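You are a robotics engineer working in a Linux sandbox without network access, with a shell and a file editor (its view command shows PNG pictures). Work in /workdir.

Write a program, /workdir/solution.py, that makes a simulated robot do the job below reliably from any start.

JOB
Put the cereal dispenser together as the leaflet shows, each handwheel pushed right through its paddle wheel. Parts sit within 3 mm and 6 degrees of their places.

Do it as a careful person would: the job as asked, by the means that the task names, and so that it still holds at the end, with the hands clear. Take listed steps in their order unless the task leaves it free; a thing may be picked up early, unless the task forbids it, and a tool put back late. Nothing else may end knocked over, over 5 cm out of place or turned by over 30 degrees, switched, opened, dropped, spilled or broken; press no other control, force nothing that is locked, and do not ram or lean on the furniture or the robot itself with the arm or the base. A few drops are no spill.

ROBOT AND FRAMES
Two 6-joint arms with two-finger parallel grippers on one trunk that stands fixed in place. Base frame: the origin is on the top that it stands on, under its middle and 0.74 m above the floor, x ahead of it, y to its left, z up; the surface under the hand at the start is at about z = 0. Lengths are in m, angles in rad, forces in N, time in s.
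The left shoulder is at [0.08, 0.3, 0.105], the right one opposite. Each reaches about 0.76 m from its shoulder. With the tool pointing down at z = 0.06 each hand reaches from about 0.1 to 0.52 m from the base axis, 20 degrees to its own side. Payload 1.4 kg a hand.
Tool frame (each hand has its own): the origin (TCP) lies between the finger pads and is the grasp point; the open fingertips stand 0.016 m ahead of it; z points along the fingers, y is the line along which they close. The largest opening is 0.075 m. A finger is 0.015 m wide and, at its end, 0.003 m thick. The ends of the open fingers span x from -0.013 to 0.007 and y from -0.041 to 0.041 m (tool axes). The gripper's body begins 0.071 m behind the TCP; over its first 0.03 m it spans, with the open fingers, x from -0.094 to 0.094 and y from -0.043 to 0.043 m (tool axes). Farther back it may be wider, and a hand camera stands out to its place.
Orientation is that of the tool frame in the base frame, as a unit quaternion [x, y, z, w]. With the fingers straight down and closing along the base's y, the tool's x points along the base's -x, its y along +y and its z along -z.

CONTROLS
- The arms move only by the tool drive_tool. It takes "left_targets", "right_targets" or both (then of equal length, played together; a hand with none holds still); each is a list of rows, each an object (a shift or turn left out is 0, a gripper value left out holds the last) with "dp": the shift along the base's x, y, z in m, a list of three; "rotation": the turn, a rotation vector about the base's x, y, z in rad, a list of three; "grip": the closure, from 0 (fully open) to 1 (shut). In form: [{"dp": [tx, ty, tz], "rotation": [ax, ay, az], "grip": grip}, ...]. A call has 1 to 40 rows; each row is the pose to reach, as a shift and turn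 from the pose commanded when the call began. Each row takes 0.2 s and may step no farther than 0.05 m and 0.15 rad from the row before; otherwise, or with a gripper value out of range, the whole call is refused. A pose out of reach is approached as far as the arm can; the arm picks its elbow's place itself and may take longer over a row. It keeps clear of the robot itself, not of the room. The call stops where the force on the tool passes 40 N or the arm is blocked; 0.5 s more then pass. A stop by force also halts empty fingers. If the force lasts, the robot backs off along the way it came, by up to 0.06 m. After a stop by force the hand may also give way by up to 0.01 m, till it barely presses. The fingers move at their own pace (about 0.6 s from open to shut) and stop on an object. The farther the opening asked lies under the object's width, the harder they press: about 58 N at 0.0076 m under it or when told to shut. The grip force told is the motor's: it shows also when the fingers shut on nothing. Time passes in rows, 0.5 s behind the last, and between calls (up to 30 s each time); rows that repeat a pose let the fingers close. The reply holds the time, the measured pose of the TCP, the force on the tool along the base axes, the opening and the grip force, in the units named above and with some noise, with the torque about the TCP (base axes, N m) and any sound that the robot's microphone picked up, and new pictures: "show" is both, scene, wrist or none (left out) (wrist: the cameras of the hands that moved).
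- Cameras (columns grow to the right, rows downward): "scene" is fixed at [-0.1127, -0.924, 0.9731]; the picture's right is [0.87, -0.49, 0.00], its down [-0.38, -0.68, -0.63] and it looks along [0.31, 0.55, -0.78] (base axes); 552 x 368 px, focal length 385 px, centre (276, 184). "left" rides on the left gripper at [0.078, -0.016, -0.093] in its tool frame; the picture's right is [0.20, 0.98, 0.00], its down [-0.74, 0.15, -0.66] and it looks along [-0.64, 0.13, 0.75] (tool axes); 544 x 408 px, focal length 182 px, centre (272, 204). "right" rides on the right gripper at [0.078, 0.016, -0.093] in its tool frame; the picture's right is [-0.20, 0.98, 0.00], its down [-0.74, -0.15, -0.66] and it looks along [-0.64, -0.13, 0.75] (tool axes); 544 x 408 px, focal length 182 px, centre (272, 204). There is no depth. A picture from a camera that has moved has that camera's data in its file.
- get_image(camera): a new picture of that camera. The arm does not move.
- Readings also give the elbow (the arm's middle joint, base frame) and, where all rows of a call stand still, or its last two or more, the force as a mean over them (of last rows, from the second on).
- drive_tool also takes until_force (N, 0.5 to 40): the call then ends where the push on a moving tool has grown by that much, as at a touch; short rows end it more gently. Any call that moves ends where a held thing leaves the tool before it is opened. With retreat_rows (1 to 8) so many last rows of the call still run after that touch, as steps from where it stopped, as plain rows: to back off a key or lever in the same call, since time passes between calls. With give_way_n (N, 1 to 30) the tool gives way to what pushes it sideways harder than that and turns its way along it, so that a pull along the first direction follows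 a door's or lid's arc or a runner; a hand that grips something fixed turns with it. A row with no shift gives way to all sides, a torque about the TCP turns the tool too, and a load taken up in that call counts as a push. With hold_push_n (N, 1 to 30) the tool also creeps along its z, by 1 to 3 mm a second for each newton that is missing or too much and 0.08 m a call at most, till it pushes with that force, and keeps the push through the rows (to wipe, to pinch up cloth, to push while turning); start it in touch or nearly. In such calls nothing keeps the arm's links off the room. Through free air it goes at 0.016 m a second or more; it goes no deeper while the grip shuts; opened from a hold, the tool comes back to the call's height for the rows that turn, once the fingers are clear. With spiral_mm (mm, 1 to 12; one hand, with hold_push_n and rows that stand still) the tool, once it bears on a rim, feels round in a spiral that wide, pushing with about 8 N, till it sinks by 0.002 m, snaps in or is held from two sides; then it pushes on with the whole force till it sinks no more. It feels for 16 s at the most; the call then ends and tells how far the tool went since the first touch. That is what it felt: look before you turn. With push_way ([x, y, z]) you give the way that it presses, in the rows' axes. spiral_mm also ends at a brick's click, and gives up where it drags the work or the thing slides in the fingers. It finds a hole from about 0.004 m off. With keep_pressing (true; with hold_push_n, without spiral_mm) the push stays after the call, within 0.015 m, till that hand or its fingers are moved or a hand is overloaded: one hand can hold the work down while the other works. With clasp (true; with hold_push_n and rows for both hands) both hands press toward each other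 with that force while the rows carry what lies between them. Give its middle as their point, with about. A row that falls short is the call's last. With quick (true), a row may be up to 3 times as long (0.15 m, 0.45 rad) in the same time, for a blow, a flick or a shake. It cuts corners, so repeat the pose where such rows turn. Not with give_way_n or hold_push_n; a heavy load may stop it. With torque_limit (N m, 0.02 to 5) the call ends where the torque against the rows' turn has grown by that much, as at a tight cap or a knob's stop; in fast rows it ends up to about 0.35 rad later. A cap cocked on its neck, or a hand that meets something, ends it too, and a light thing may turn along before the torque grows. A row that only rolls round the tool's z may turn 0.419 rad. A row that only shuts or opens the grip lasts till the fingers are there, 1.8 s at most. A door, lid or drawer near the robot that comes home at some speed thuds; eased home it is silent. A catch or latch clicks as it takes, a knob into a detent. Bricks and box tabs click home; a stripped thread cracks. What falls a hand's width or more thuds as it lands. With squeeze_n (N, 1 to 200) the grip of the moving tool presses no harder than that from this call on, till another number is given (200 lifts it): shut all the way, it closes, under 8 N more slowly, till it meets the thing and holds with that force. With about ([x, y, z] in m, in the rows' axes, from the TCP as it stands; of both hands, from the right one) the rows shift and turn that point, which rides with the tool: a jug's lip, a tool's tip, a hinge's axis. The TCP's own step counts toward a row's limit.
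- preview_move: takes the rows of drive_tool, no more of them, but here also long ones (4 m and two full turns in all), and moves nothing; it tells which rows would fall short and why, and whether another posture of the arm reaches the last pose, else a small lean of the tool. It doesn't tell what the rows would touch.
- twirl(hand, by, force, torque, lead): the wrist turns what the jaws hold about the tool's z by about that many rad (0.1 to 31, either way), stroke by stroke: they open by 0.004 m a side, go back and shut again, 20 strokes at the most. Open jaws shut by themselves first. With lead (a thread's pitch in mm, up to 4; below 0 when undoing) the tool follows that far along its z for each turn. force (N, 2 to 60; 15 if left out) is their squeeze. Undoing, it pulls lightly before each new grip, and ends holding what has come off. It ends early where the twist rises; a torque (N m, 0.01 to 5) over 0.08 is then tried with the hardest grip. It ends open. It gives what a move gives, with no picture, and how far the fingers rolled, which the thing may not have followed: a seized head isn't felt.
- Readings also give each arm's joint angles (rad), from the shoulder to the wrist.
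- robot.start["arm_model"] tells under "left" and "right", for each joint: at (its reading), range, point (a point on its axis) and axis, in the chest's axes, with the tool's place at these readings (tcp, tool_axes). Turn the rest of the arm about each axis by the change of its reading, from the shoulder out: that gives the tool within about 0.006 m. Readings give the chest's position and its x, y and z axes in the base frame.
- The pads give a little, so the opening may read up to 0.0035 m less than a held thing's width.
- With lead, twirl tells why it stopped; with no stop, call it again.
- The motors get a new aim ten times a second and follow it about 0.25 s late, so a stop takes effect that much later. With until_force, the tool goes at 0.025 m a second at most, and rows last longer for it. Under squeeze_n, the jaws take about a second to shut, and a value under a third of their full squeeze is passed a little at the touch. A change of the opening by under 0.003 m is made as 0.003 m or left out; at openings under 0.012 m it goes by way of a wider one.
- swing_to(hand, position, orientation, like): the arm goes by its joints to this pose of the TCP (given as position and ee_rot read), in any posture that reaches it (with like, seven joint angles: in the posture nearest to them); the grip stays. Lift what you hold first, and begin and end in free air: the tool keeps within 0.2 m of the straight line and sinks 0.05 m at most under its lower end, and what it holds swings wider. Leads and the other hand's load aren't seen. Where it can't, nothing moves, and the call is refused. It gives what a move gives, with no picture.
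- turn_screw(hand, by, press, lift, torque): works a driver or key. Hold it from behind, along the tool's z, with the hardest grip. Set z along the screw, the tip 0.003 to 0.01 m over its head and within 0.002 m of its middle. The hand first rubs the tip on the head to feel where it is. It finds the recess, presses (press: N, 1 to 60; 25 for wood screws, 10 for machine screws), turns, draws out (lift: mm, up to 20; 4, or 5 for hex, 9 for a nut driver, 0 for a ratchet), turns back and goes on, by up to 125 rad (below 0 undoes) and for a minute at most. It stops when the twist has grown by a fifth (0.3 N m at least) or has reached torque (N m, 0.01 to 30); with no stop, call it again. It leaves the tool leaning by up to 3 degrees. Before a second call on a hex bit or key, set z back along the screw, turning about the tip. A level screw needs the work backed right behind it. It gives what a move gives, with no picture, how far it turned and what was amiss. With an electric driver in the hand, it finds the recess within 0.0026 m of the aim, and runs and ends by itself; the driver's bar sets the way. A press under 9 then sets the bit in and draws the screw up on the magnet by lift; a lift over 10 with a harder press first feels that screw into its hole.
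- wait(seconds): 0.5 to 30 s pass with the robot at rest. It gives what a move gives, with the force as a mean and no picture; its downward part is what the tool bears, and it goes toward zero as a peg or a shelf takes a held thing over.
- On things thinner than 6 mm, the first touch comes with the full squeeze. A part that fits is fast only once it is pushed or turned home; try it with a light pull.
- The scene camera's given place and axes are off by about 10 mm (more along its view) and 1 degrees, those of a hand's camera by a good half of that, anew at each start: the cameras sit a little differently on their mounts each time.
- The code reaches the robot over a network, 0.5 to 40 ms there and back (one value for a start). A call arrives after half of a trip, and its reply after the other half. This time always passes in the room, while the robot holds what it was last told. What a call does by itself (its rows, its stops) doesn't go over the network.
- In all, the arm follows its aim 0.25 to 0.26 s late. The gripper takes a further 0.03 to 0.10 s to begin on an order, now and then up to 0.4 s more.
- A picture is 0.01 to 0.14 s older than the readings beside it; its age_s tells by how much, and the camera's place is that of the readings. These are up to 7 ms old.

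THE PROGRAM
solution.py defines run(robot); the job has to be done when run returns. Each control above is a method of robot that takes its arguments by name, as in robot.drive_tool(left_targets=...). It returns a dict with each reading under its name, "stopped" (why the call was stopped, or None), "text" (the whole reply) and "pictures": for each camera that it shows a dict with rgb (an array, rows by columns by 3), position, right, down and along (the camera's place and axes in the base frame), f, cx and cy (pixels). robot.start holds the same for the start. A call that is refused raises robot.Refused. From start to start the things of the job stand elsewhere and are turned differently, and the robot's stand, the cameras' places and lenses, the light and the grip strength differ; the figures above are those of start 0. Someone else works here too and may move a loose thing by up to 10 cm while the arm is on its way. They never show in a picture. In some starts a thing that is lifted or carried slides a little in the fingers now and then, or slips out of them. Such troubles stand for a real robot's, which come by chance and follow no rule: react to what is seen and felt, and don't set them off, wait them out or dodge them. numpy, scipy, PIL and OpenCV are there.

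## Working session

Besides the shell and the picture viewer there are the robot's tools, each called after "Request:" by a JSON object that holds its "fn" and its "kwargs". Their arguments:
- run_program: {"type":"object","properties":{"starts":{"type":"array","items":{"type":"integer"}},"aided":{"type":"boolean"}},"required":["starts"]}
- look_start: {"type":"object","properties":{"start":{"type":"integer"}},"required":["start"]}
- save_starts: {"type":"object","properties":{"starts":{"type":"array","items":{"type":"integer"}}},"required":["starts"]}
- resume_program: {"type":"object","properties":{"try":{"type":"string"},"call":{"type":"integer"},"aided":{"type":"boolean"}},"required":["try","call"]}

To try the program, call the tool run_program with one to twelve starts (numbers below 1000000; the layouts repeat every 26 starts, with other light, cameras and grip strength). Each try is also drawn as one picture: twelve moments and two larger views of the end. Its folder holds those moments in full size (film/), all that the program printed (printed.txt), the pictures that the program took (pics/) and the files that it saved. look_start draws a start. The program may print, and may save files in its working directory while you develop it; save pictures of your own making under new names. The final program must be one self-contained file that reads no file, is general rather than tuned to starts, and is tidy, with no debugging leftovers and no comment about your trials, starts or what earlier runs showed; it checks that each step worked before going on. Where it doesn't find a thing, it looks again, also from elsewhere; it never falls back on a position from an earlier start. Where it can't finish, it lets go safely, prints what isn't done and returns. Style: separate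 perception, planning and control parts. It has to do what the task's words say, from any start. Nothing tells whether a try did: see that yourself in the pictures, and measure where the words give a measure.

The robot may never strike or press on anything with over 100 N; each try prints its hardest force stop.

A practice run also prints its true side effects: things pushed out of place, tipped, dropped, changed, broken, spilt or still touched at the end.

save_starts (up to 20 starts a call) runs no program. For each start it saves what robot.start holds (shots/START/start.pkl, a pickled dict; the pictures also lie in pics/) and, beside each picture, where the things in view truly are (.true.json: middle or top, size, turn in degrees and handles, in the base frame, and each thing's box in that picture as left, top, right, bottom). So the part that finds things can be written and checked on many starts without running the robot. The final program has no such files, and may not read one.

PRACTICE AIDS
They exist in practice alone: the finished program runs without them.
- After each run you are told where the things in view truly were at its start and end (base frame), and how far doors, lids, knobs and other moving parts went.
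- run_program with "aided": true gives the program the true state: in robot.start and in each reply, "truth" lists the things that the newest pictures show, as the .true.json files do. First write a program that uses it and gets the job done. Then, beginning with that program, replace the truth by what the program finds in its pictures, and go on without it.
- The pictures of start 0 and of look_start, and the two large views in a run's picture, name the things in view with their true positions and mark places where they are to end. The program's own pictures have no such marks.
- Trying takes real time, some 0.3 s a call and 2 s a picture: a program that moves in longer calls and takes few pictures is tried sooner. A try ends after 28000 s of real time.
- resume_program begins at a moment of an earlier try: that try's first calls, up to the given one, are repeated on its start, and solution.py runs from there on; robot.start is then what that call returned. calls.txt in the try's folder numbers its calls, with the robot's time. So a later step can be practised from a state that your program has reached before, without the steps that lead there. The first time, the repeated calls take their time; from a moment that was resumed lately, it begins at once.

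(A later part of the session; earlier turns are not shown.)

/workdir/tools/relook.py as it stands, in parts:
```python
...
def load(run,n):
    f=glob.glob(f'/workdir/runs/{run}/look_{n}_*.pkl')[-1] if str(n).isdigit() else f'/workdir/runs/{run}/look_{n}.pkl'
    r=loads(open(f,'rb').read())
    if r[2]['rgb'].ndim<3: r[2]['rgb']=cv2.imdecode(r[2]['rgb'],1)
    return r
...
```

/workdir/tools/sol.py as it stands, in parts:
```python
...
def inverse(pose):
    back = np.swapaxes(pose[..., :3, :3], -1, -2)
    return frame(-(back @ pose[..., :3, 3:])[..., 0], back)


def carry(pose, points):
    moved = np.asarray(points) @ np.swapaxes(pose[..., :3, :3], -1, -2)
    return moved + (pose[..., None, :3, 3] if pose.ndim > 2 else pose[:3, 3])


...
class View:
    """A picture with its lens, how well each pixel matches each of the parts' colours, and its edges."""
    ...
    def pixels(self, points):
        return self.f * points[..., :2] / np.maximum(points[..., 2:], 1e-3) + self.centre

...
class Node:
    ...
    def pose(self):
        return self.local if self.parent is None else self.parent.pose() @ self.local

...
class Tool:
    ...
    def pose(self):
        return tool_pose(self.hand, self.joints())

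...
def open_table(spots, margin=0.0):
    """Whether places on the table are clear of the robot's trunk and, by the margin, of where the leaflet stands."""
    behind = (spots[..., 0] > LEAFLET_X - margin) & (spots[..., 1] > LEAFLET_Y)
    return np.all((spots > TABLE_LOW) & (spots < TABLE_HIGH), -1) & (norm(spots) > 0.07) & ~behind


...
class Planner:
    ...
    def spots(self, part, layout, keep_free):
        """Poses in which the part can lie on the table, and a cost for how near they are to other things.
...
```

```bash
cd /workdir; export OMP_NUM_THREADS=1 OPENBLAS_NUM_THREADS=1; grep -v "glide\|misfit\|grip\|circle\| look" runs/092_start396/log.txt | cut -c1-200 | head -24;  cat src/j_room.py; python3 tools/relook.py 092_start396 254,257,263,267 1.0
```

```text
 54   130 CHECKPOINT 
 92   221 MOVE stand right 0.1 [ 0.34 -0.28] [-32.  -8. 118.  60.  86. -23.] [-22.   2. 108.  58.  87. -14.] plan 13s
 94   231 LOST paddle wheel right [ 128. -611.   19.] T [ 329.  -101.8   19. ] yaw 24 tilt 90 z [0.0, 0.038] bel [ 0. -2. -0.] st [0.269, -0.302]
118   265   DONE stand  T [ 0.  0. 65.] yaw 0 tilt 0 z [0.0, 0.13] bel [ 0. -0.  2.] st [0.329, -0.278]
118   265 CHECKPOINT 
120   268 FOUND paddle wheel right [ 128. -611.   19.] T [ 356.4 -169.8   19. ] yaw 22 tilt 90 z [0.0, 0.038] bel [-0.  0. -2.] st [0.329, -0.278]
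158   369 MOVE tray right 3.2 seat [-67.  38.  76.  41.  70. -40.] [ -9.  -5. 128.  57.  60. -93.] plan 13s
173   413 LOST paddle wheel right [152.  -6.  19.] T [-246.8 -213.7   19. ] yaw 10 tilt 90 z [0.0, 0.038] bel [-1. -0.  0.] st [0.329, -0.278]
206   505   verify tr True 0.20
206   505   DONE tray [ 0.5 -0.7 -0.4  0.1  0.1  0. ] T [ 1.1 -0.9 26. ] yaw 180 tilt 0 z [0.016, 0.036] bel [-1.  0. -0.] st [0.329, -0.278]
206   505 CHECKPOINT 
208   512 FOUND paddle wheel right [151.  -5.  19.] T [-246.8 -213.7   19. ] yaw 10 tilt 90 z [0.0, 0.038] bel [-1.  1. -0.] st [0.329, -0.278]
243   600 MOVE bridge left 8.6 [ 0.12 -0.1 ] [ 24.  13. 117.  58.  87.  14.] [ 91.  35.  84.  61.  99. -79.] plan 7s
260   653 TROUBLE the bridge does not come down on the table T [-140.9 -222.8   60. ] yaw -75 tilt 18 z [0.01, 0.11] bel [  6. -20. -11.] st [0.329, -0.278]
263   653 CHECKPOINT 
263   653 STOPPING the hands find no way to put the bridge in
267   672 END tr [ 1.1 -0.9 -0. ] yaw 0.0 tilt 0 bel 0.13
267   672 END ch [-121.3 -132.1 -106. ] yaw 11.0 tilt 0 bel 9.00
267   672 END ch [-241.3 -132.1 -106. ] yaw 11.0 tilt 0 bel 9.00
267   672 END pawh [-186.8 -213.7 -138. ] yaw 10.0 tilt 90 bel 9.00
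267   672 END pawh [-306.8 -213.7 -138. ] yaw 10.0 tilt 90 bel 9.00
267   672 END orha [-263.8 -142.4 -140. ] yaw 7.0 tilt 90 bel 9.00
267   672 END grha [ 334.8  -54.2 -140. ] yaw 7.0 tilt 90 bel 9.00
267   672 END ho [-140.5  -32.7 -166. ] yaw 10.0 tilt 0 bel 9.00


# ======================================================================================
# Planning: keeping clear of the room
# ======================================================================================

FIXTURES = [(at(0, 0, 55), (48, 48, 55)), (at(-45, 0, 250), (45, 30, 150)),
            (at(60, 300, 10), (36, 100, 10)), (at(60, -300, 10), (36, 100, 10)),
            (at(470, 100, 0, rot_y(25 * DEG)) @ at(50, 0, 150), (50, 350, 150))]
FAR_ENOUGH, FINGER_TRUST, TREMOR_ROOM, OVERHEAD = 0.06, 6 * MM, 3 * MM, 0.165
FOOT_OFFSET, FOOT_HALF = np.array([0.007, 0, 0]), np.array([0.029, 0.109, 0.062])
OWN_RADII = np.r_[0.047, LINK_RADII[:5] - 4 * MM]
LEVERS = np.array([0.5, 0.5, 0.4, 0.3, 0.25, 0.15])


class Room:
    """Boxes around the fixtures, the parts of a layout and the arm that rests."""

    def __init__(self, layout, extras, fixed=True):
        boxes = [(pose, np.array(half) * MM, None) for pose, half in FIXTURES * fixed + extras]
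        boxes += [(pose @ frame(centre), half, part) for part, pose in layout.items() for centre, half in part.kind.shape.boxes]
        poses, self.halves, self.owners = (np.array(column) for column in zip(*boxes))
        self.centres, self.axes = poses[:, :3, 3], poses[:, :3, :3]
        self.reach = (np.abs(self.axes) @ self.halves[..., None])[..., 0] + FAR_ENOUGH

    def gaps(self, points, trusted=()):
        """Each point's distance from the nearest box; the trusted parts count as a little farther off."""
        flat = points.reshape(-1, 3)
        near = np.all((self.centres + self.reach > flat.min(0)) & (self.centres - self.reach < flat.max(0)), 1)
        axes = self.axes[near].transpose(2, 0, 1)
        local = axes.astype(np.float32) @ flat.T.astype(np.float32) - np.sum(axes * self.centres[near], 2, np.float32)[..., None]
        outside = np.maximum(np.abs(local) - self.halves[near].T[..., None].astype(np.float32), 0)
        distances = np.sqrt(np.sum(outside * outside, 0))
        distances[[owner in trusted for owner in self.owners[near]]] += FINGER_TRUST
        return distances.min(0, initial=1.0).reshape(points.shape[:-1])

    def floor_gaps(self, points, below=0.14, cell=4 * MM):
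        """Each point's distance, as seen from above, from the boxes that begin below that height."""
        free = np.ones(np.ceil((TABLE_HIGH - TABLE_LOW) / cell).astype(int)[::-1], np.uint8)
        signs = np.stack(np.meshgrid(*3 * [(-1, 1)]), -1).reshape(-1, 3)
        for centre, axes, half in zip(self.centres, self.axes, self.halves):
            corners = centre + signs * half @ axes.T
            if corners[:, 2].min() < below:
                cv2.fillConvexPoly(free, cv2.convexHull(np.round((corners[:, :2] - TABLE_LOW) / cell).astype(np.int32)), 0)
        gaps = cv2.distanceTransform(np.pad(free[1:-1, 1:-1], 1), cv2.DIST_L2, 5) * cell
        cells = np.clip(np.round((points[..., :2] - TABLE_LOW) / cell).astype(int), 0, np.array(free.shape[::-1]) - 1)
        return gaps[cells[..., 1], cells[..., 0]]


class Body:
    """An arm in a room, with its opening and the points of what it carries, in the tool's axes."""

    def __init__(self, tool, room, opening, load=np.zeros((0, 3))):
        self.hand, self.spare, self.room, self.laden = tool.hand, tool.spare, room, len(load) > 0
        self.misreading = tool.misreading()
        self.balls = np.concatenate([gripper_balls(tool.hand, opening), np.c_[load, np.full(len(load), 2 * MM)]])

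    def own_gaps(self, q):
        """The gaps from the hand to the arm's own shoulder, links and foot; the robot goes by its readings for these."""
        points, axes, tool = arm_chain(self.hand, q - self.misreading)
        hand, own = carry(tool, self.balls[:, :3]), np.concatenate([points[:, 1:2], link_centres(points, axes)[:, :5]], 1)
        foot = norm(np.maximum(np.abs(hand - (arm_root(self.hand) + FOOT_OFFSET) * [1, 1, 0]) - FOOT_HALF, 0))
        return np.minimum((norm(hand[:, :, None] - own[:, None]) - OWN_RADII).min(2), foot) - self.balls[:, 3] - TREMOR_ROOM

    def clearance(self, q, trusted=None):
        """The least gap to the room and to the arm itself. Fingers may come near the trusted parts and the table."""
        points, axes, tool = arm_chain(self.hand, q)
        hand, radii = carry(tool, self.balls[:, :3]), self.balls[:, 3]
        fingers, rest = hand[:, :FINGER_COUNT], hand[:, FINGER_COUNT:]
        credit = 0.0 if trusted is None else FINGER_TRUST
        gaps = [np.minimum(self.room.gaps(fingers, trusted or ()), fingers[..., 2] + credit) - radii[:FINGER_COUNT],
                np.minimum(self.room.gaps(rest), rest[..., 2]) - radii[FINGER_COUNT:],
                self.room.gaps(link_centres(points, axes)) - LINK_RADII, self.own_gaps(q)]
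        return np.minimum(np.concatenate(gaps, 1).min(1), FAR_ENOUGH)


def posture(hand, azimuth, radius, height, pitch):
    """Joint angles that put the tool that far from the shoulder's axis and over the table, leaning outward."""
    pose = frame(arm_root(hand) * [1, 1, 0], rot_z(azimuth)) @ frame(np.stack([radius, 0 * radius, height], -1), rot_y(-pitch) @ FINGERS_DOWN)
    return joints_for(hand, pose)


def arm_boxes(hand, q):
    """Boxes, as (pose, half sizes in millimetres), around an arm; the robot wants much room at its links."""
    points, axes, tool = arm_chain(hand, q)
    boxes = [(frame(centre), 3 * [radius / MM + 45 - 15 * (k < 3)]) for k, (centre, radius) in enumerate(zip(link_centres(points, axes), LINK_RADII))]
    return boxes + [(frame(arm_root(hand) - 0.03 * UP), (48, 48, 78)), (tool @ at(6, 0, -115), (103, 50, 50)),
                    (tool @ at(-30, 0, -26), (45, 50, 42))]


def between(start, end, spacing):
    shares = np.linspace(0, 1, int(np.abs(end - start) @ LEVERS / spacing) + 2)
    return start + shares[:, None] * (end - start)


def dense(path, spacing):
    return np.concatenate([between(a, b, spacing)[:-1] for a, b in zip(path, path[1:])] + [path[-1:]])


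class Route:
    """Finds a way between two postures. An empty hand keeps over the height of all loose things where it can."""

    def __init__(self, body, start, goal):
        self.body, self.ends, self.climb = body, np.array([start, goal]), 0.0
        self.end_gaps, self.end_tools = body.clearance(self.ends), tool_pose(body.hand, self.ends)

    def lay_nodes(self, random):
        """Postures near each end, and travelling postures in between."""
        body, tools = self.body, self.end_tools
        nearby = [shifted(tool, height * way) for tool in tools for way in (UP, -tool[:3, 2])
                  for height in (0.015, 0.03, 0.05, 0.08, 0.11)]
        for tool in tools:
            sizes = random.uniform(0.1, 1, (130, 1))
            shifts = sizes * (0.13 * UP + 0.05 * random.normal(size=(130, 3)))
            twists = Rotation.from_rotvec(sizes * 0.25 * random.normal(size=(130, 3))).as_matrix()
            nearby += list(frame(tool[:3, 3] + shifts, twists @ tool[:3, :3]))
        radius, height, pitch = np.meshgrid(np.arange(0.13, 0.42, 0.07), np.arange(0.07, 0.45, 0.06), np.arange(0, 61, 20) * DEG)
        levels = posture(body.hand, 0.0, radius.ravel(), height.ravel(), pitch.ravel())
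        bends = random.uniform(0.1, 1, (100, 1, 1)) * 0.25 * random.normal(size=(100, 2, 6))
        nodes = [np.concatenate([joints_for(body.hand, np.array(nearby)), *(self.ends + bends)])]
        groups = [-1 - np.arange(len(nodes[0]))]
        for heading in self.ends[:, 0]:
            for roll in self.ends[:, 5]:
                nodes.append(np.c_[np.full(len(levels), heading), levels[:, 1:5], np.full(len(levels), roll)])
                groups.append(np.arange(len(levels)))
        usable = body.spare(np.concatenate(nodes)) > 0.07
        self.nodes, self.groups = np.concatenate(nodes)[usable], np.concatenate(groups)[usable]

    def slack(self, q, margin):
        """The clearance beyond the margin, which shrinks toward the two ends."""
        travel = np.abs(q[:, None] - self.ends) @ LEVERS
        gaps = self.body.clearance(q) - np.minimum((self.end_gaps - 3 * MM + 0.06 * travel).min(1), margin)
        places, ends = tool_pose(self.body.hand, q)[:, :3, 3], self.end_tools[:, :3, 3]
        lowest = (ends[:, 2] - 0.05 + self.climb * norm(places[:, None, :2] - ends[:, :2])).min(1)
        return np.minimum(gaps, places[:, 2] - np.minimum(lowest, OVERHEAD))

    def is_straight(self, margin):
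        return self.passable(*self.ends, margin)

    def passable(self, a, b, margin):
        q = between(a, b, 0.015)
        return all(len(part) == 0 or self.slack(part, margin).min() >= 0 for part in (q[2::4], q))

    def search(self, margin, patience=120):
        clear = self.slack(self.nodes, margin) >= 0
        nodes, groups = np.concatenate([self.ends, self.nodes[clear]]), np.r_[-1000, -1001, self.groups[clear]]
        places = tool_pose(self.body.hand, nodes)[:, :3, 3]
        lengths = norm((nodes[:, None] - nodes) * LEVERS) + norm(places[:, None] - places)
        linked = (np.argsort(np.argsort(lengths, 1), 1) < 12) | (groups[:, None] == groups)
        lengths, checked = (lengths + 0.01) * (linked | linked.T), set()
        for _ in range(patience):
            before = dijkstra(csr_matrix(lengths), indices=1, return_predecessors=True)[1]
            if before[0] < 0:
                break
            path = [0]
            while path[-1] != 1:
                path.append(before[path[-1]])
            failed = [(a, b) for a, b in zip(path, path[1:])
                      if (a, b) not in checked and not self.passable(nodes[a], nodes[b], margin)]
            if not failed:
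                return self.shortened(list(nodes[path]), margin)
            checked.update(zip(path, path[1:]))
            for a, b in failed:
                lengths[a, b] = lengths[b, a] = 0
        return None

    def shortened(self, path, margin):
        for k in range(len(path) - 2):
            for skip in range(len(path) - 1, k + 1, -1):
                if self.passable(path[k], path[skip], margin):
                    del path[k + 1:skip]
                    break

    def find(self, rounds=4):
        """The way with the widest margin, or None. Each further round lays other nodes and asks for a little less."""
        random = np.random.default_rng(0)
        for least in np.linspace(0.006, 0.003, rounds):
            self.lay_nodes(random)
            for self.climb, margin in ((1.4, 0.028), (0.0, 0.028), (0.0, 0.018), (0.0, 0.01), (0.0, least))[self.body.laden:]:
                path = self.ends if self.is_straight(margin) else self.search(margin)
                if path is not None:
                    return path
        return None
254 br 0.54/72 tr 0.64/53 orli 0.73/91 grli 0.68/72 !orha 0.25/8 !grha 0.42/6 st 0.48/206
257 orha 0.63/40 pawh 0.54/300 !pawh 0.29/5 st 0.46/151 br 0.62/437
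263 br 0.51/70 tr 0.65/53 orli 0.73/91 grli 0.68/72 !orha 0.57/7 !grha 0.42/6 st 0.47/227
267 !br 0.04/61 tr 0.66/53 orli 0.75/44 grli 0.67/72 !grha 0.36/5 st 0.49/237
```

View /workdir/view/a.png

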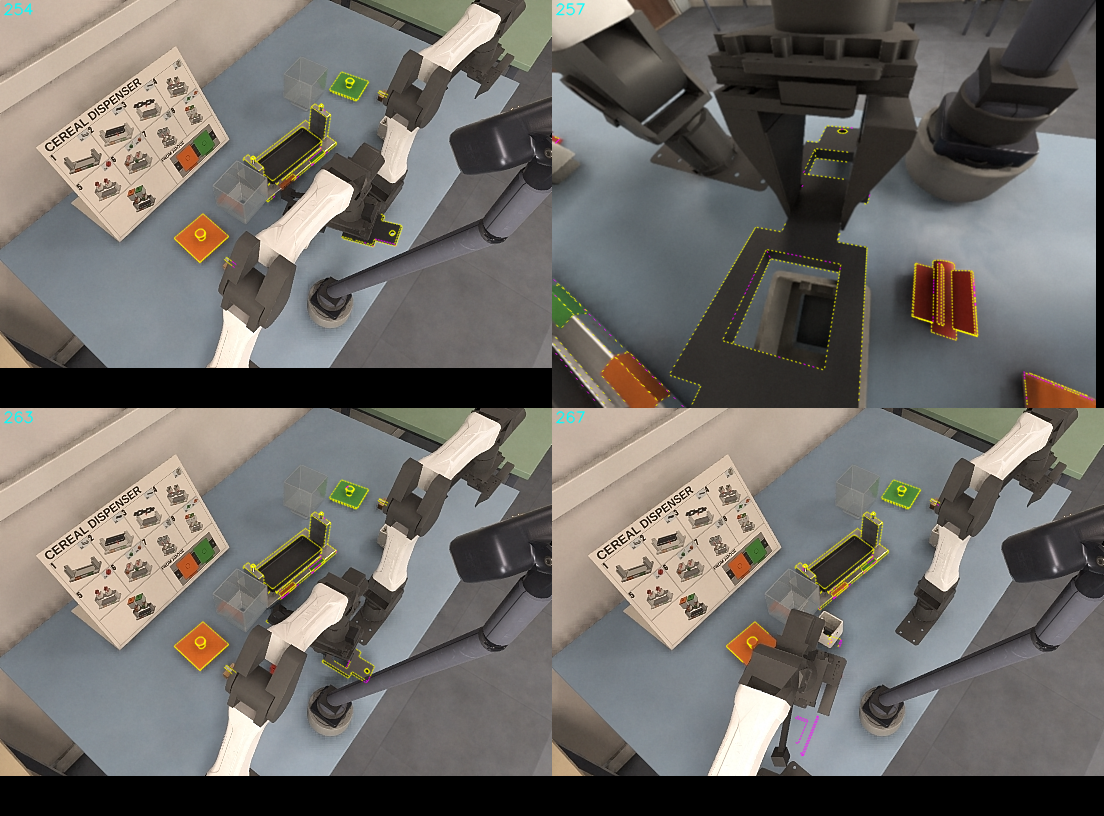

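```bash
cd /workdir; export OMP_NUM_THREADS=1 OPENBLAS_NUM_THREADS=1; sed -n 1,120p src/e_fit.py; awk '$1<=54' runs/092_start396/log.txt | cut -c1-150 | head -30
```

```text
# ======================================================================================
# Perception: pictures and the fitting of shapes to their edges
# ======================================================================================

class View:
    """A picture with its lens, how well each pixel matches each of the parts' colours, and its edges."""

    MARGIN = 64

    def __init__(self, picture):
        self.rgb = np.asarray(picture["rgb"], np.float32)
        self.f, self.centre = picture["f"], np.array([picture["cx"], picture["cy"]]) - 0.5
        self.size = np.array(self.rgb.shape[1::-1])
        axes = np.c_[picture["right"], picture["down"], picture["along"]]
        self.told_pose = frame(picture["position"], Rotation.from_matrix(axes).as_matrix())
        self.image = cv2.GaussianBlur(self.rgb, (0, 0), 0.6)
        self.logs = np.log(cv2.GaussianBlur(self.rgb, (0, 0), 0.9) + 8)
        self.colours = self.match_colours()
        self.cover_with(np.full(self.rgb.shape[:2], 9.0, np.float32))

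    def cover_with(self, depths):
        """Takes the depth of the robot in each pixel; its own gripper is at zero."""
        self.cover, self.free = depths, (depths > 0).astype(np.float32)
        self.fields = {}

    def match_colours(self):
        r, g, b = cv2.split(self.logs)
        blue, light = b - r, (r + g + b) / 3
        top = ((blue > 0.15) & (blue < 0.65) & (g > r) & (g < b + 0.03) & (light > 4.2))[::3, ::3]
        top_blue, top_light = (float(np.median(m[::3, ::3][top])) for m in (blue, light)) if top.sum() > 300 else (0.35, 4.9)
        vivid = ramp(r - np.minimum(g, b), 0.45, 0.75)
        yellowish = ramp((g - b) / np.maximum(r - b, 0.1), 0.2, 0.4)
        neutral = ramp(blue / top_blue, 0.75, 0.45) * ramp(np.maximum(r, g) - b, 0.4, 0.25)
        grey = ramp(np.maximum(np.maximum(r, g), b) - np.minimum(np.minimum(r, g), b), 0.5, 0.35)
        return {"red": vivid * (1 - yellowish),
                "orange": np.maximum(ramp(r - b, 0.7, 1.0), ramp(r - g, 0.24, 0.36) * ramp(r - b, 0.4, 0.55)) * yellowish,
                "green": ramp(g - np.maximum(r, b), 0.15, 0.35),
                "black": ramp(light - top_light, -0.45, -0.75) * grey,
                "finger": ramp(light - top_light, 0.0, -0.5) * grey,
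                "white": neutral * ramp(light - top_light, -0.75, -0.35),
                "steel": neutral,
                "haze": ramp(blue / top_blue, 0.95, 0.7) * ramp(light - top_light, -0.6, -0.3) * grey}

    def field(self, colour):
        """A padded, blurred map of edge directions (as doubled angles) and of the slope of a colour."""
        if "edges" not in self.fields:
            dx, dy = (cv2.Sobel(self.logs, cv2.CV_32F, *d, scale=0.125) for d in ((1, 0), (0, 1)))
            xx, xy, yy = (cv2.transform(m, np.ones((1, 3))) for m in (dx * dx, dx * dy, dy * dy))
            self.fields["edges"] = [m / (xx + yy + 2.5e-4) * self.free for m in (xx - yy, 2 * xy)]
        if colour not in self.fields:
            slopes = [cv2.Sobel(self.colours[colour], cv2.CV_32F, *d, scale=-0.6) * self.free for d in ((1, 0), (0, 1))]
            stack = cv2.GaussianBlur(cv2.merge(self.fields["edges"] + slopes), (0, 0), 1.4)
            self.fields[colour] = cv2.copyMakeBorder(stack, *[self.MARGIN] * 4, cv2.BORDER_CONSTANT)
        return self.fields[colour]

    def pixels(self, points):
        return self.f * points[..., :2] / np.maximum(points[..., 2:], 1e-3) + self.centre

    def rays(self, pixels):
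        slopes = (np.asarray(pixels, float) - self.centre) / self.f
        return np.concatenate([slopes, np.ones_like(slopes[..., :1])], -1)

    @staticmethod
    def sample(image, pixels):
        grid = pixels.astype(np.float32).reshape(len(pixels), -1, 2)
        values = cv2.remap(image, grid, None, cv2.INTER_LINEAR, borderMode=cv2.BORDER_REPLICATE)
        return values if pixels.ndim == 3 else values[:, 0]

    def shows(self, points):
        pixels = self.pixels(points)
        inside = (points[:, 2] > 0.02) & np.all((pixels > 2) & (pixels < self.size - 3), axis=1)
        columns, rows = np.round(pixels[inside]).astype(int).T
        inside[inside] = points[inside, 2] < self.cover[rows, columns]
        return inside

    def paint(self, image, triangles, value):
        """Fills triangles that are given in the camera's axes."""
        for corners in self.pixels(triangles[triangles[..., 2].min(1) > 0.01]):
            cv2.fillConvexPoly(image, np.round(corners).astype(np.int32), value)


class Screen:
    """Tells which points, in the camera's axes, lie behind a shape. A clear one veils other things from within, too."""

    def __init__(self, shape, pose, own=False):
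        corners = carry(pose, shape.triangles)
        crossed = np.cross(corners[:, [1, 2, 0]], corners[:, [2, 0, 1]])
        volume = np.einsum("ij,ij->i", crossed[:, 0], corners[:, 0])
        facing = (np.abs(volume) if shape.clear and not own else -volume) > 1e-12
        self.weights = (crossed[facing] / volume[facing, None, None]).transpose(1, 2, 0).astype(np.float32)
        self.middle = corners.reshape(-1, 3).mean(0)
        self.radius = norm(corners.reshape(-1, 3) - self.middle).max()

    def hides(self, points, slack=0.7 * MM):
        hidden, distance = np.zeros(len(points), bool), norm(points)
        near = (points @ self.middle / distance) ** 2 > self.middle @ self.middle - self.radius ** 2
        if near.any() and self.weights.size:
            a, b, c = (points[near] * (1 - slack / distance[near, None])).astype(np.float32) @ self.weights
            hidden[near] = np.any((np.minimum(np.minimum(a, b), c) >= 0) & (a + b + c > 1), axis=1)
        return hidden


class Contour:
    """Points along the edges of a shape that the camera should see, with the edges found near them."""

    SPACING = 3.0

    def __init__(self, view, shape, pose, screens, most=260):
        self.view, self.shape = view, shape
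        a, b = carry(pose, shape.edges[:, 0]), carry(pose, shape.edges[:, 1])
        left, right = (shape.edges[:, k] @ pose[:3, :3].T for k in (2, 3))
        facing = np.stack([np.sum(n * (a + b), 1) for n in (left, right)])
        outline = facing.prod(0) < 0
        wanted = (outline | ((facing.min(0) < 0) & ~shape.outline_only)) & (np.maximum(a[:, 2], b[:, 2]) > 0.02)
        ends = [np.clip(view.pixels(p), -150, view.size + 150) for p in (a, b)]
        length = norm(ends[0] - ends[1]) * wanted
        spacing = max(self.SPACING, length.sum() / (2.5 * most))
        steps = np.where(length > 0.25 * spacing, np.maximum(np.round(length / spacing), 1), 0).astype(int)
  0     0  look scene  +st 0.50/333 +tr 0.76/71 +br 0.77/116 +pawh 0.54/83 +orha 0.65/35 +orli 0.74/90 +pawh 0.48/56 +grha 0.57/27
  0     0  look left 
  0     0  look right  +ho 0.44/376
  4    10  look left  +ho 0.45/174
  6    14  look left 
  9    21  look right 
 11    24  look right 
 13    28  look right  +grli 0.63/75
 15    31  look right 
 17    34  look scene 
 19    40  look left 
 21    44  look left 
 24    52  look right 
 26    58  look right 
 27    58  look scene 
 29    62  look right 
 31    68  look right 
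 34    75  look left 
 37    81  look right 
 38    81  look scene 
 41    90  look left  +ho 0.38/120
 44   102  look right 
 46   107  look right 
 48   114  look right 
 49   114  look scene 
 51   117  look right 
 54   130  look left  !ho 0.13/72
 54   130 CHECKPOINT 
```

```bash
cd /workdir; export OMP_NUM_THREADS=1 OPENBLAS_NUM_THREADS=1; cat > tools/white.py <<'E'
import sys
args=sys.argv[1:]; sys.argv=['x']
exec(open('/workdir/tools/relook.py').read().split("if __name__")[0])
ims=[]
for a in args:
    run,n=a.split(':'); W,cam,pic,watched,T=load(run,n); v=View(pic)
    r,g,b=cv2.split(v.logs); blue,light=b-r,(r+g+b)/3
    top=((blue>0.15)&(blue<0.65)&(g>r)&(g<b+0.03)&(light>4.2))
    print(a,cam,'top',top.mean().round(2),np.median(blue[top]).round(2),np.median(light[top]).round(2))
    for t in T or []:
        if 'chute' in t['name']:
            P=carry(inverse(W.cameras[cam].pose()),np.array([t['centre']])); px=v.pixels(P)[0].astype(int)
            if 0<=px[0]<v.size[0] and 0<=px[1]<v.size[1]:
                sl=np.s_[max(px[1]-6,0):px[1]+7,max(px[0]-6,0):px[0]+7]
                print('   chute',px,v.rgb[sl].reshape(-1,3).mean(0).round(),'blue',np.median(blue[sl]).round(2),'light',np.percentile(light[sl],[10,50,90]).round(2),'white',v.colours['white'][sl].mean().round(2))
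    im=np.zeros((408,552*2,3),np.uint8); h,w=v.rgb.shape[:2]; im[:h,:w]=v.rgb; im[:h,552:552+w]=(v.colours['white']*255)[...,None]; ims.append(im)
cv2.imwrite('/workdir/view/a.png',np.concatenate(ims)[...,::-1])
E
python3 tools/white.py 092_start396:0_scene 092_start396:9 092_start396:13
```

```text
092_start396:0_scene scene top 0.0 nan nan
   chute [302 225] [126. 114.  99.] blue -0.23 light [4.38 4.79 5.05] white 0.91
   chute [392 123] [119. 107.  93.] blue -0.23 light [4.39 4.69 5.09] white 0.9
092_start396:9 right top 0.0 0.36 4.61
   chute [265 110] [134. 124. 113.] blue -0.16 light [3.34 5.08 5.38] white 0.65
092_start396:13 right top 0.0 0.42 4.67
   chute [128 109] [174. 162. 149.] blue -0.15 light [5.08 5.13 5.22] white 0.99
numpy/_core/fromnumeric.py:3860: RuntimeWarning: Mean of empty slice.
  return _methods._mean(a, axis=axis, dtype=dtype,
numpy/_core/_methods.py:144: RuntimeWarning: invalid value encountered in divide
  ret = ret.dtype.type(ret / rcount)
```

View /workdir/view/a.png

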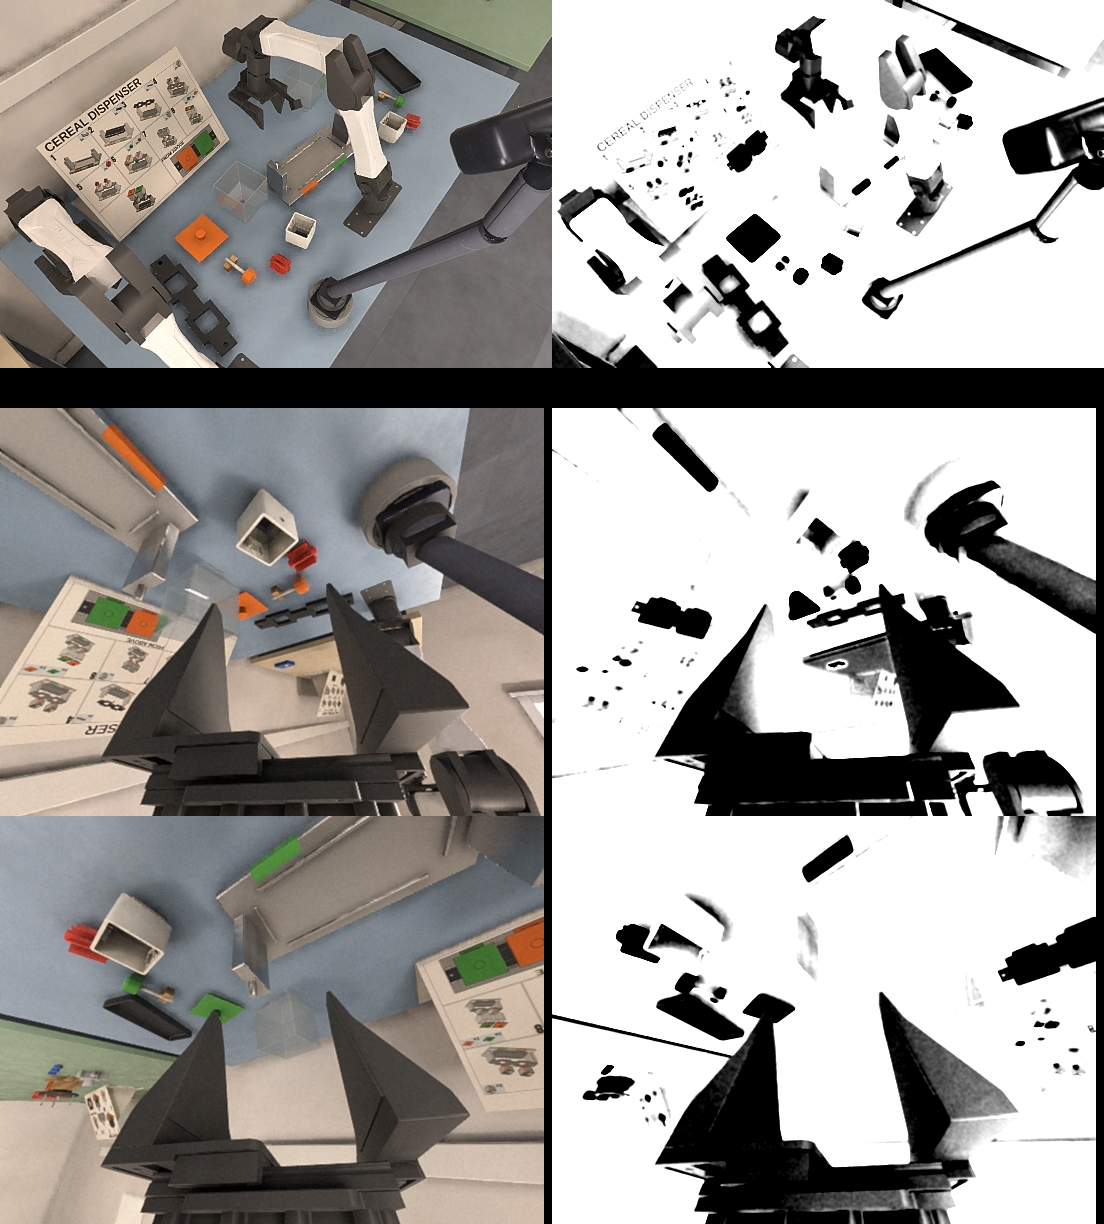

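```bash
cd /workdir; export OMP_NUM_THREADS=1 OPENBLAS_NUM_THREADS=1; cat > tools/cast.py <<'E'
import sys
sys.argv=['x']
exec(open('/workdir/tools/relook.py').read().split("if __name__")[0])
seen={}; out=[]
for d in sorted(glob.glob('/workdir/runs/0*_start*')):
    s=int(d.split('start')[1])
    if s in seen or not os.path.exists(d+'/look_0_scene.pkl'): continue
    try: row=[load(d.split('/')[-1],'0_'+c)[2] for c in('scene','left','right')]
    except Exception as e: continue
    seen[s]=1; vals=[]
    for pic in row:
        v=View(pic); px=np.mgrid[0:v.size[0]:4,0:v.size[1]:4].reshape(2,-1).T
        rays=v.rays(px)@v.told_pose[:3,:3].T; spots=v.told_pose[:3,3]+rays*(-v.told_pose[2,3]/np.minimum(rays[:,2:],-1e-3))
        m=open_table(spots[:,:2]); L=v.logs[px[m,1],px[m,0]]; L=L[L.mean(1)>4.2]
        blue=L[:,2]-L[:,0]; hi=np.percentile(blue,75); sel=np.abs(blue-hi)<0.06
        vals+=[np.median(blue[sel]),np.median((L[:,1]-(L[:,0]+L[:,2])/2)[sel]),np.median(L[sel].mean(1)),sel.mean(),m.mean()]
    out.append([s]+vals)
out=np.array(out); np.save('/tmp/cast.npy',out); np.set_printoptions(precision=2,suppress=True,linewidth=200)
print(len(out))
for q in (0,1,5,25,50,75,95,99,100): print(q,np.percentile(out[:,1:],q,axis=0))
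print(out[np.argsort(out[:,[1,6,11]].min(1))[:8]]); print(out[np.argsort(-out[:,[1,6,11]].max(1))[:4]])
print(np.corrcoef(out[:,[1,6,11]].T))
E
python3 tools/cast.py
```

```text
137
0 [ 0.04 -0.02  4.86  0.56  0.04  0.04 -0.02  4.76  0.65  0.3   0.06 -0.01  4.77  0.5   0.52]
1 [ 0.08 -0.01  4.88  0.57  0.13  0.08 -0.02  4.78  0.67  0.3   0.08 -0.01  4.87  0.5   0.52]
5 [ 0.11 -0.01  4.93  0.6   0.2   0.11 -0.01  4.82  0.68  0.3   0.1  -0.    4.93  0.52  0.53]
25 [0.17 0.01 5.02 0.69 0.29 0.16 0.01 4.95 0.72 0.31 0.18 0.01 5.06 0.59 0.53]
50 [0.2  0.02 5.09 0.74 0.33 0.21 0.02 5.03 0.77 0.32 0.22 0.02 5.12 0.64 0.53]
75 [0.25 0.02 5.14 0.76 0.39 0.26 0.03 5.1  0.84 0.32 0.26 0.02 5.2  0.73 0.54]
95 [0.31 0.03 5.22 0.79 0.51 0.33 0.03 5.2  0.92 0.32 0.3  0.04 5.29 0.82 0.65]
99 [0.36 0.04 5.29 0.79 0.55 0.4  0.05 5.28 0.96 0.33 0.32 0.05 5.33 0.84 0.65]
100 [0.4  0.05 5.31 0.79 0.59 0.41 0.06 5.29 0.98 0.33 0.34 0.05 5.38 0.85 0.65]
[[324.     0.04   0.02   5.09   0.76   0.27   0.16   0.02   4.78   0.79   0.3    0.17   0.03   5.06   0.57   0.53]
 [325.     0.08   0.03   5.28   0.73   0.43   0.04   0.03   4.94   0.72   0.32   0.1    0.04   5.31   0.64   0.53]
 [400.     0.16   0.02   5.12   0.7    0.54   0.17   0.02   5.06   0.89   0.32   0.06   0.01   5.09   0.54   0.53]
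 [397.     0.19   0.03   5.05   0.74   0.33   0.12   0.02   5.04   0.69   0.32   0.07   0.01   5.15   0.8    0.53]
 [345.     0.08   0.02   5.04   0.78   0.35   0.17   0.04   5.16   0.74   0.31   0.08   0.01   5.11   0.73   0.53]
 [344.     0.08   0.01   5.07   0.69   0.38   0.11   0.05   4.94   0.85   0.32   0.18   0.04   4.95   0.64   0.53]
 [306.     0.14   0.01   5.18   0.75   0.5    0.08   0.01   5.19   0.82   0.3    0.1    0.02   4.98   0.58   0.53]
 [339.     0.17   0.02   5.08   0.7    0.33   0.08   0.     4.9    0.77   0.31   0.11  -0.     5.07   0.8    0.64]]
[[375.     0.25   0.02   5.02   0.63   0.27   0.41   0.03   5.1    0.7    0.32   0.24   0.     5.25   0.68   0.65]
 [343.     0.29   0.03   5.04   0.59   0.44   0.41   0.03   5.03   0.81   0.3    0.31   0.05   5.13   0.69   0.53]
 [332.     0.4    0.01   4.99   0.65   0.33   0.29  -0.     5.02   0.82   0.3    0.25   0.     4.92   0.59   0.53]
 [ 11.     0.22   0.03   5.14   0.75   0.23   0.37   0.04   4.97   0.74   0.32   0.25   0.03   5.23   0.7    0.64]]
[[1.   0.53 0.55]
 [0.53 1.   0.58]
 [0.55 0.58 1.  ]]
```

```bash
cd /workdir; export OMP_NUM_THREADS=1 OPENBLAS_NUM_THREADS=1; awk '$1>=156 && $1<=215' runs/092_start406/log.txt | grep "MOVE\|TEXT" | sed 's/TEXT None right hand out of reach, approached as far as the arm can//; s/the arm would meet the robot.s body/BODY/' | cut -c1-135 | head -36; grep -h -o "row [0-9]*: [a-z' ]*" runs/0[6-9]*/log.txt | sed 's/row [0-9]*//' | sort | uniq -c; grep -l "meet the robot" runs/0[5-9]*/log.txt | tr '\n' ' '; sed -n 1,103p src/c_arm.py
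```

```text
156   331   : row 8 (row 8: BODY; short by 0.008 m and 0.017 rad)
157   331 MOVE bridge right 8.4 seat [75. 56. 51. 80. 71. 65.] [ 22.  -2. 111.  76. 109. -72.] plan 3s
160   339   : row 3 (row 3: BODY; short by 0.01 m and 0.035 rad)
161   339 MOVE bridge right 9.3 seat [ 89.  29.  91.  43. 107.  76.] [  4.  -7. 108.  77. 110.  88.] plan 3s
164   350   : row 13 (row 13: BODY; short by 0.004 m and 0.017 rad)
165   350 MOVE bridge right 9.7 seat [  80.   37.   80.   59.   58. -105.] [ 11.  -5. 108.  80. 119.  97.] plan 2s
170   375   : row 5 (row 5: BODY; short by 0.008 m and 0.017 rad)
171   375 MOVE bridge right 10.2 seat [74. 49. 65. 68. 69. 66.] [ 22.  -2. 111.  76. 109. -72.] plan 4s
173   388   : row 12 (row 12: BODY; short by 0.005 m and 0.035 rad)
174   388 MOVE bridge right 11.1 seat [ 89.  29.  91.  43. 107.  76.] [  4.  -7. 108.  77. 110.  88.] plan 3s
175   393   : row 1 (row 1: BODY; short by 0.009 m and 0.052 rad)
176   393 MOVE bridge right 11.5 seat [  80.   37.   80.   59.   57. -105.] [ 11.  -5. 108.  80. 119.  97.] plan 2s
178   406   : row 14 (row 14: BODY; short by 0.008 m and 0.017 rad)
179   406 MOVE bridge right 11.9 seat [75. 56. 51. 80. 71. 65.] [ 22.  -2. 111.  76. 109. -72.] plan 3s
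182   418   : row 13 (row 13: joint 4 at its end (1 is at the shoulder); short by 0.007 m and 0.07 rad)
183   418 MOVE bridge right 13.0 seat [ 89.  29.  91.  42. 107.  76.] [  4.  -7. 108.  77. 110.  88.] plan 4s
186   426   : row 7 (row 7: BODY; short by 0.01 m and 0.052 rad)
187   426 MOVE bridge right 13.3 seat [  80.   37.   80.   59.   57. -105.] [ 11.  -5. 108.  80. 119.  97.] plan 2s
190   438 MOVE bridge right 10.1 seat [76. 44. 69. 63. 78. 68.] [ 16.  -5. 110.  76.  99. -79.] plan 3s
193   449   : row 3 (row 3: BODY; short by 0.007 m and 0.017 rad)
194   449 MOVE bridge right 10.2 seat [  82.   34.   84.   55.   67. -103.] [  4.  -7. 108.  77. 110.  88.] plan 2s
197   462   : row 7 (row 7: BODY; short by 0.008 m and 0.017 rad)
198   462 MOVE bridge right 13.7 seat [73. 49. 63. 69. 69. 65.] [ 22.  -2. 111.  76. 109. -72.] plan 2s
200   471   : row 8 (row 8: BODY; short by 0.004 m and 0.017 rad)
201   471 MOVE bridge right 15.5 seat [73. 49. 63. 69. 69. 65.] [ 22.  -2. 111.  76. 109. -72.] plan 2s
202   474   : row 2 (row 2: BODY; short by 0.018 m and 0.052 rad)
203   474 MOVE bridge right 17.3 seat [73. 49. 63. 69. 69. 65.] [ 22.  -2. 111.  76. 109. -72.] plan 2s
204   477   : row 1 (row 1: BODY; short by 0.018 m and 0.07 rad)
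205   477 MOVE bridge right 19.1 seat [73. 49. 63. 69. 69. 65.] [ 22.  -2. 111.  76. 109. -72.] plan 2s
206   480   : row 1 (row 1: BODY; short by 0.018 m and 0.087 rad)
207   480 MOVE bridge right 20.9 seat [73. 49. 63. 69. 69. 65.] [ 22.  -2. 111.  76. 109. -72.] plan 2s
208   483   : row 1 (row 1: BODY; short by 0.01 m and 0.052 rad)
209   483 MOVE bridge right 22.7 seat [73. 49. 63. 69. 69. 65.] [ 22.  -2. 111.  76. 109. -72.] plan 2s
210   485   : row 1 (row 1: BODY; short by 0.017 m and 0.07 rad)
211   485 MOVE bridge right 24.5 seat [73. 49. 63. 69. 69. 65.] [ 22.  -2. 111.  76. 109. -72.] plan 2s
212   488   : row 1 (row 1: BODY; short by 0.016 m and 0.07 rad)
      1 : joint 
     73 : the arm would meet the robot's body
runs/058_start305/log.txt runs/086_start383/log.txt runs/092_start406/log.txt 

# ======================================================================================
# The arms' geometry
# ======================================================================================

SIDES = {"right": 1, "left": -1}
LOWER = np.array([-2.583, -1.535, 0.035, -1.535, 0.035, -2.059])
UPPER = np.array([3.019, 2.059, 3.054, 1.535, 3.106, 2.059])
UPPER_ARM, FOREARM, WRIST_DROP = 0.264, np.array([0.245, 0.0, 0.06]), 0.074
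WRIST_TO_TOOL = np.array([-0.044, 0.0, -0.1662])
FINGERS_DOWN = np.diag([-1.0, 1.0, -1.0])
WIDEST = 0.075

FINGER_BALLS = np.array([  # x, distance outside the pad, z, radius
    (3.5, 1.5, 13.5, 2.5), (-3, 1.5, 13.5, 2.5), (-9, 2, 8, 3), (3, 2.5, 3, 3.5), (-16, 3, -2, 4),
    (1, 4.5, -12, 5.5), (-25, 4.5, -12, 5.5), (-2, 8, -29, 9), (-21, 8, -29, 9), (-40, 8, -31, 9),
    (-6, 12, -54, 13), (-32, 12, -54, 13), (-58, 12, -56, 13), (-82, 12, -67, 13)]) * MM
BODY_BALLS = np.array(  # x, y toward the camera's side, z, radius
    [(x, y, -84, 16) for x in (-8, -44, -80) for y in (-33, 0, 33)]
    + [(-44, 0, -115, 33), (-44, 0, -145, 33), (5, 5, -121, 11), (32, 9, -116, 11), (58, 13, -110, 11),
       (87, 17, -103, 22)]) * MM
LINK_RADII = np.array([38, 36, 36, 44, 36, 34, 34, 34, 38, 40, 36]) * MM
FINGER_COUNT = 2 * len(FINGER_BALLS)


def arm_root(hand):
    return np.array([0.06, -0.3 * SIDES[hand], 0.105])


def arm_chain(hand, q):
    """A point on each joint's axis, the axes, and the tool's pose."""
    s, q = SIDES[hand], np.moveaxis(q, -1, 0)
    turn = rot_z(s * q[0])
    shoulder = arm_root(hand) + 0.02 * turn[..., 0]
    elbow = shoulder + UPPER_ARM * (turn @ rot_y(q[1]))[..., 2]
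    wrist = elbow + turn @ rot_y(q[1] + q[2] - np.pi / 2) @ FOREARM
    pitched = turn @ rot_y(q[1] + q[2] + q[3] - np.pi)
    knuckle = wrist - WRIST_DROP * pitched[..., 2]
    rolled = pitched @ rot_x(-s * (q[4] - np.pi / 2)) @ rot_z(-s * q[5])
    points = np.stack([shoulder - 0.02 * turn[..., 0], shoulder, elbow, wrist, knuckle, knuckle], -2)
    axes = np.stack([s * turn[..., 2]] + 3 * [turn[..., 1]] + [-s * pitched[..., 0], -s * rolled[..., 2]], -2)
    return points, axes, frame(knuckle + rolled @ WRIST_TO_TOOL, rolled @ FINGERS_DOWN)


def tool_pose(hand, q):
    return arm_chain(hand, q)[2]


def jacobian(hand, q, pose):
    """The twist of a pose that rides on the tool, in its own axes, for a turn of each joint."""
    points, axes, _ = arm_chain(hand, q)
    return np.r_[(np.cross(axes, pose[:3, 3] - points) @ pose[:3, :3]).T, (axes @ pose[:3, :3]).T]


def joints_for(hand, pose):
    """Joint angles for a tool pose, with the elbow up; the elbow is straight beyond the arm's length."""
    s, rolled = SIDES[hand], pose[..., :3, :3] @ FINGERS_DOWN
    x, y, z = np.moveaxis(pose[..., :3, 3] - rolled @ WRIST_TO_TOOL - arm_root(hand), -1, 0)
    heading = np.arctan2(y, x)
    local = rot_z(-heading) @ rolled
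    lean = np.arcsin(np.clip(-local[..., 1, 2], -1, 1))
    pitch, roll = np.arctan2(local[..., 0, 2], local[..., 2, 2]), np.arctan2(local[..., 1, 0], local[..., 1, 1])
    out, up = np.hypot(x, y) - 0.02 + WRIST_DROP * np.sin(pitch), z + WRIST_DROP * np.cos(pitch)
    forearm = norm(FOREARM)
    cosine = np.clip((out ** 2 + up ** 2 - UPPER_ARM ** 2 - forearm ** 2) / (2 * UPPER_ARM * forearm), -1, 1)
    bend = np.arccos(cosine)
    shoulder = np.arctan2(out, up) - np.arctan2(forearm * np.sin(bend), UPPER_ARM + forearm * cosine)
    elbow = bend + np.arctan2(FOREARM[2], FOREARM[0])
    return np.stack([s * heading, shoulder, elbow, pitch + np.pi - shoulder - elbow, np.pi / 2 - s * lean, -s * roll], -1)


def joint_room(q):
    """How far the joints are from their stops, the elbow from being straight and the wrist from locking."""
    stops = np.minimum(q - LOWER, UPPER - q).min(-1)
    forearm = q[..., 1] + q[..., 2]
    knuckle = (0.02 + UPPER_ARM * np.sin(q[..., 1]) + FOREARM[0] * np.sin(forearm) - FOREARM[2] * np.cos(forearm)
               + WRIST_DROP * np.sin(forearm + q[..., 3]))
    return np.min([stops, (q[..., 2] - 0.72) / 2, (1.2 - np.abs(q[..., 4] - np.pi / 2)) / 2, 3.5 * (knuckle - 0.04)], 0)


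def gripper_balls(hand, opening):
    """Balls (x, y, z, radius) that fill the fingers, then the gripper's body and camera."""
    finger = FINGER_BALLS + [0, opening / 2, 0, 0]
    return np.concatenate([finger, finger * [1, -1, 1, 1], BODY_BALLS * [1, SIDES[hand], 1, 1]])


def link_centres(points, axes):
    """Centres of the balls that fill the upper arm, the forearm and the wrist."""
    shoulder, elbow, wrist, knuckle = (points[..., k, :] for k in (1, 2, 3, 4))
    across = unit(np.cross(wrist - elbow, axes[..., 2, :]))
    crook = elbow + 0.23 * (wrist - elbow) + 0.055 * across
    ahead = np.cross(axes[..., 3, :], unit(wrist - knuckle))
    centres = [shoulder + share * (elbow - shoulder) for share in (0.3, 0.53, 0.76, 1.0)]
    centres += [crook + share * (wrist - crook) for share in (0.0, 0.25, 0.5, 0.75, 1.0)]
    return np.stack(centres + [knuckle, knuckle + 0.06 * ahead], -2)


def arm_balls(hand, q, opening):
    points, axes, tool = arm_chain(hand, q)
    gripper = gripper_balls(hand, opening)
    centres = np.concatenate([carry(tool, gripper[:, :3]), link_centres(points, axes)], -2)
    return centres, np.r_[gripper[:, 3], LINK_RADII]
```

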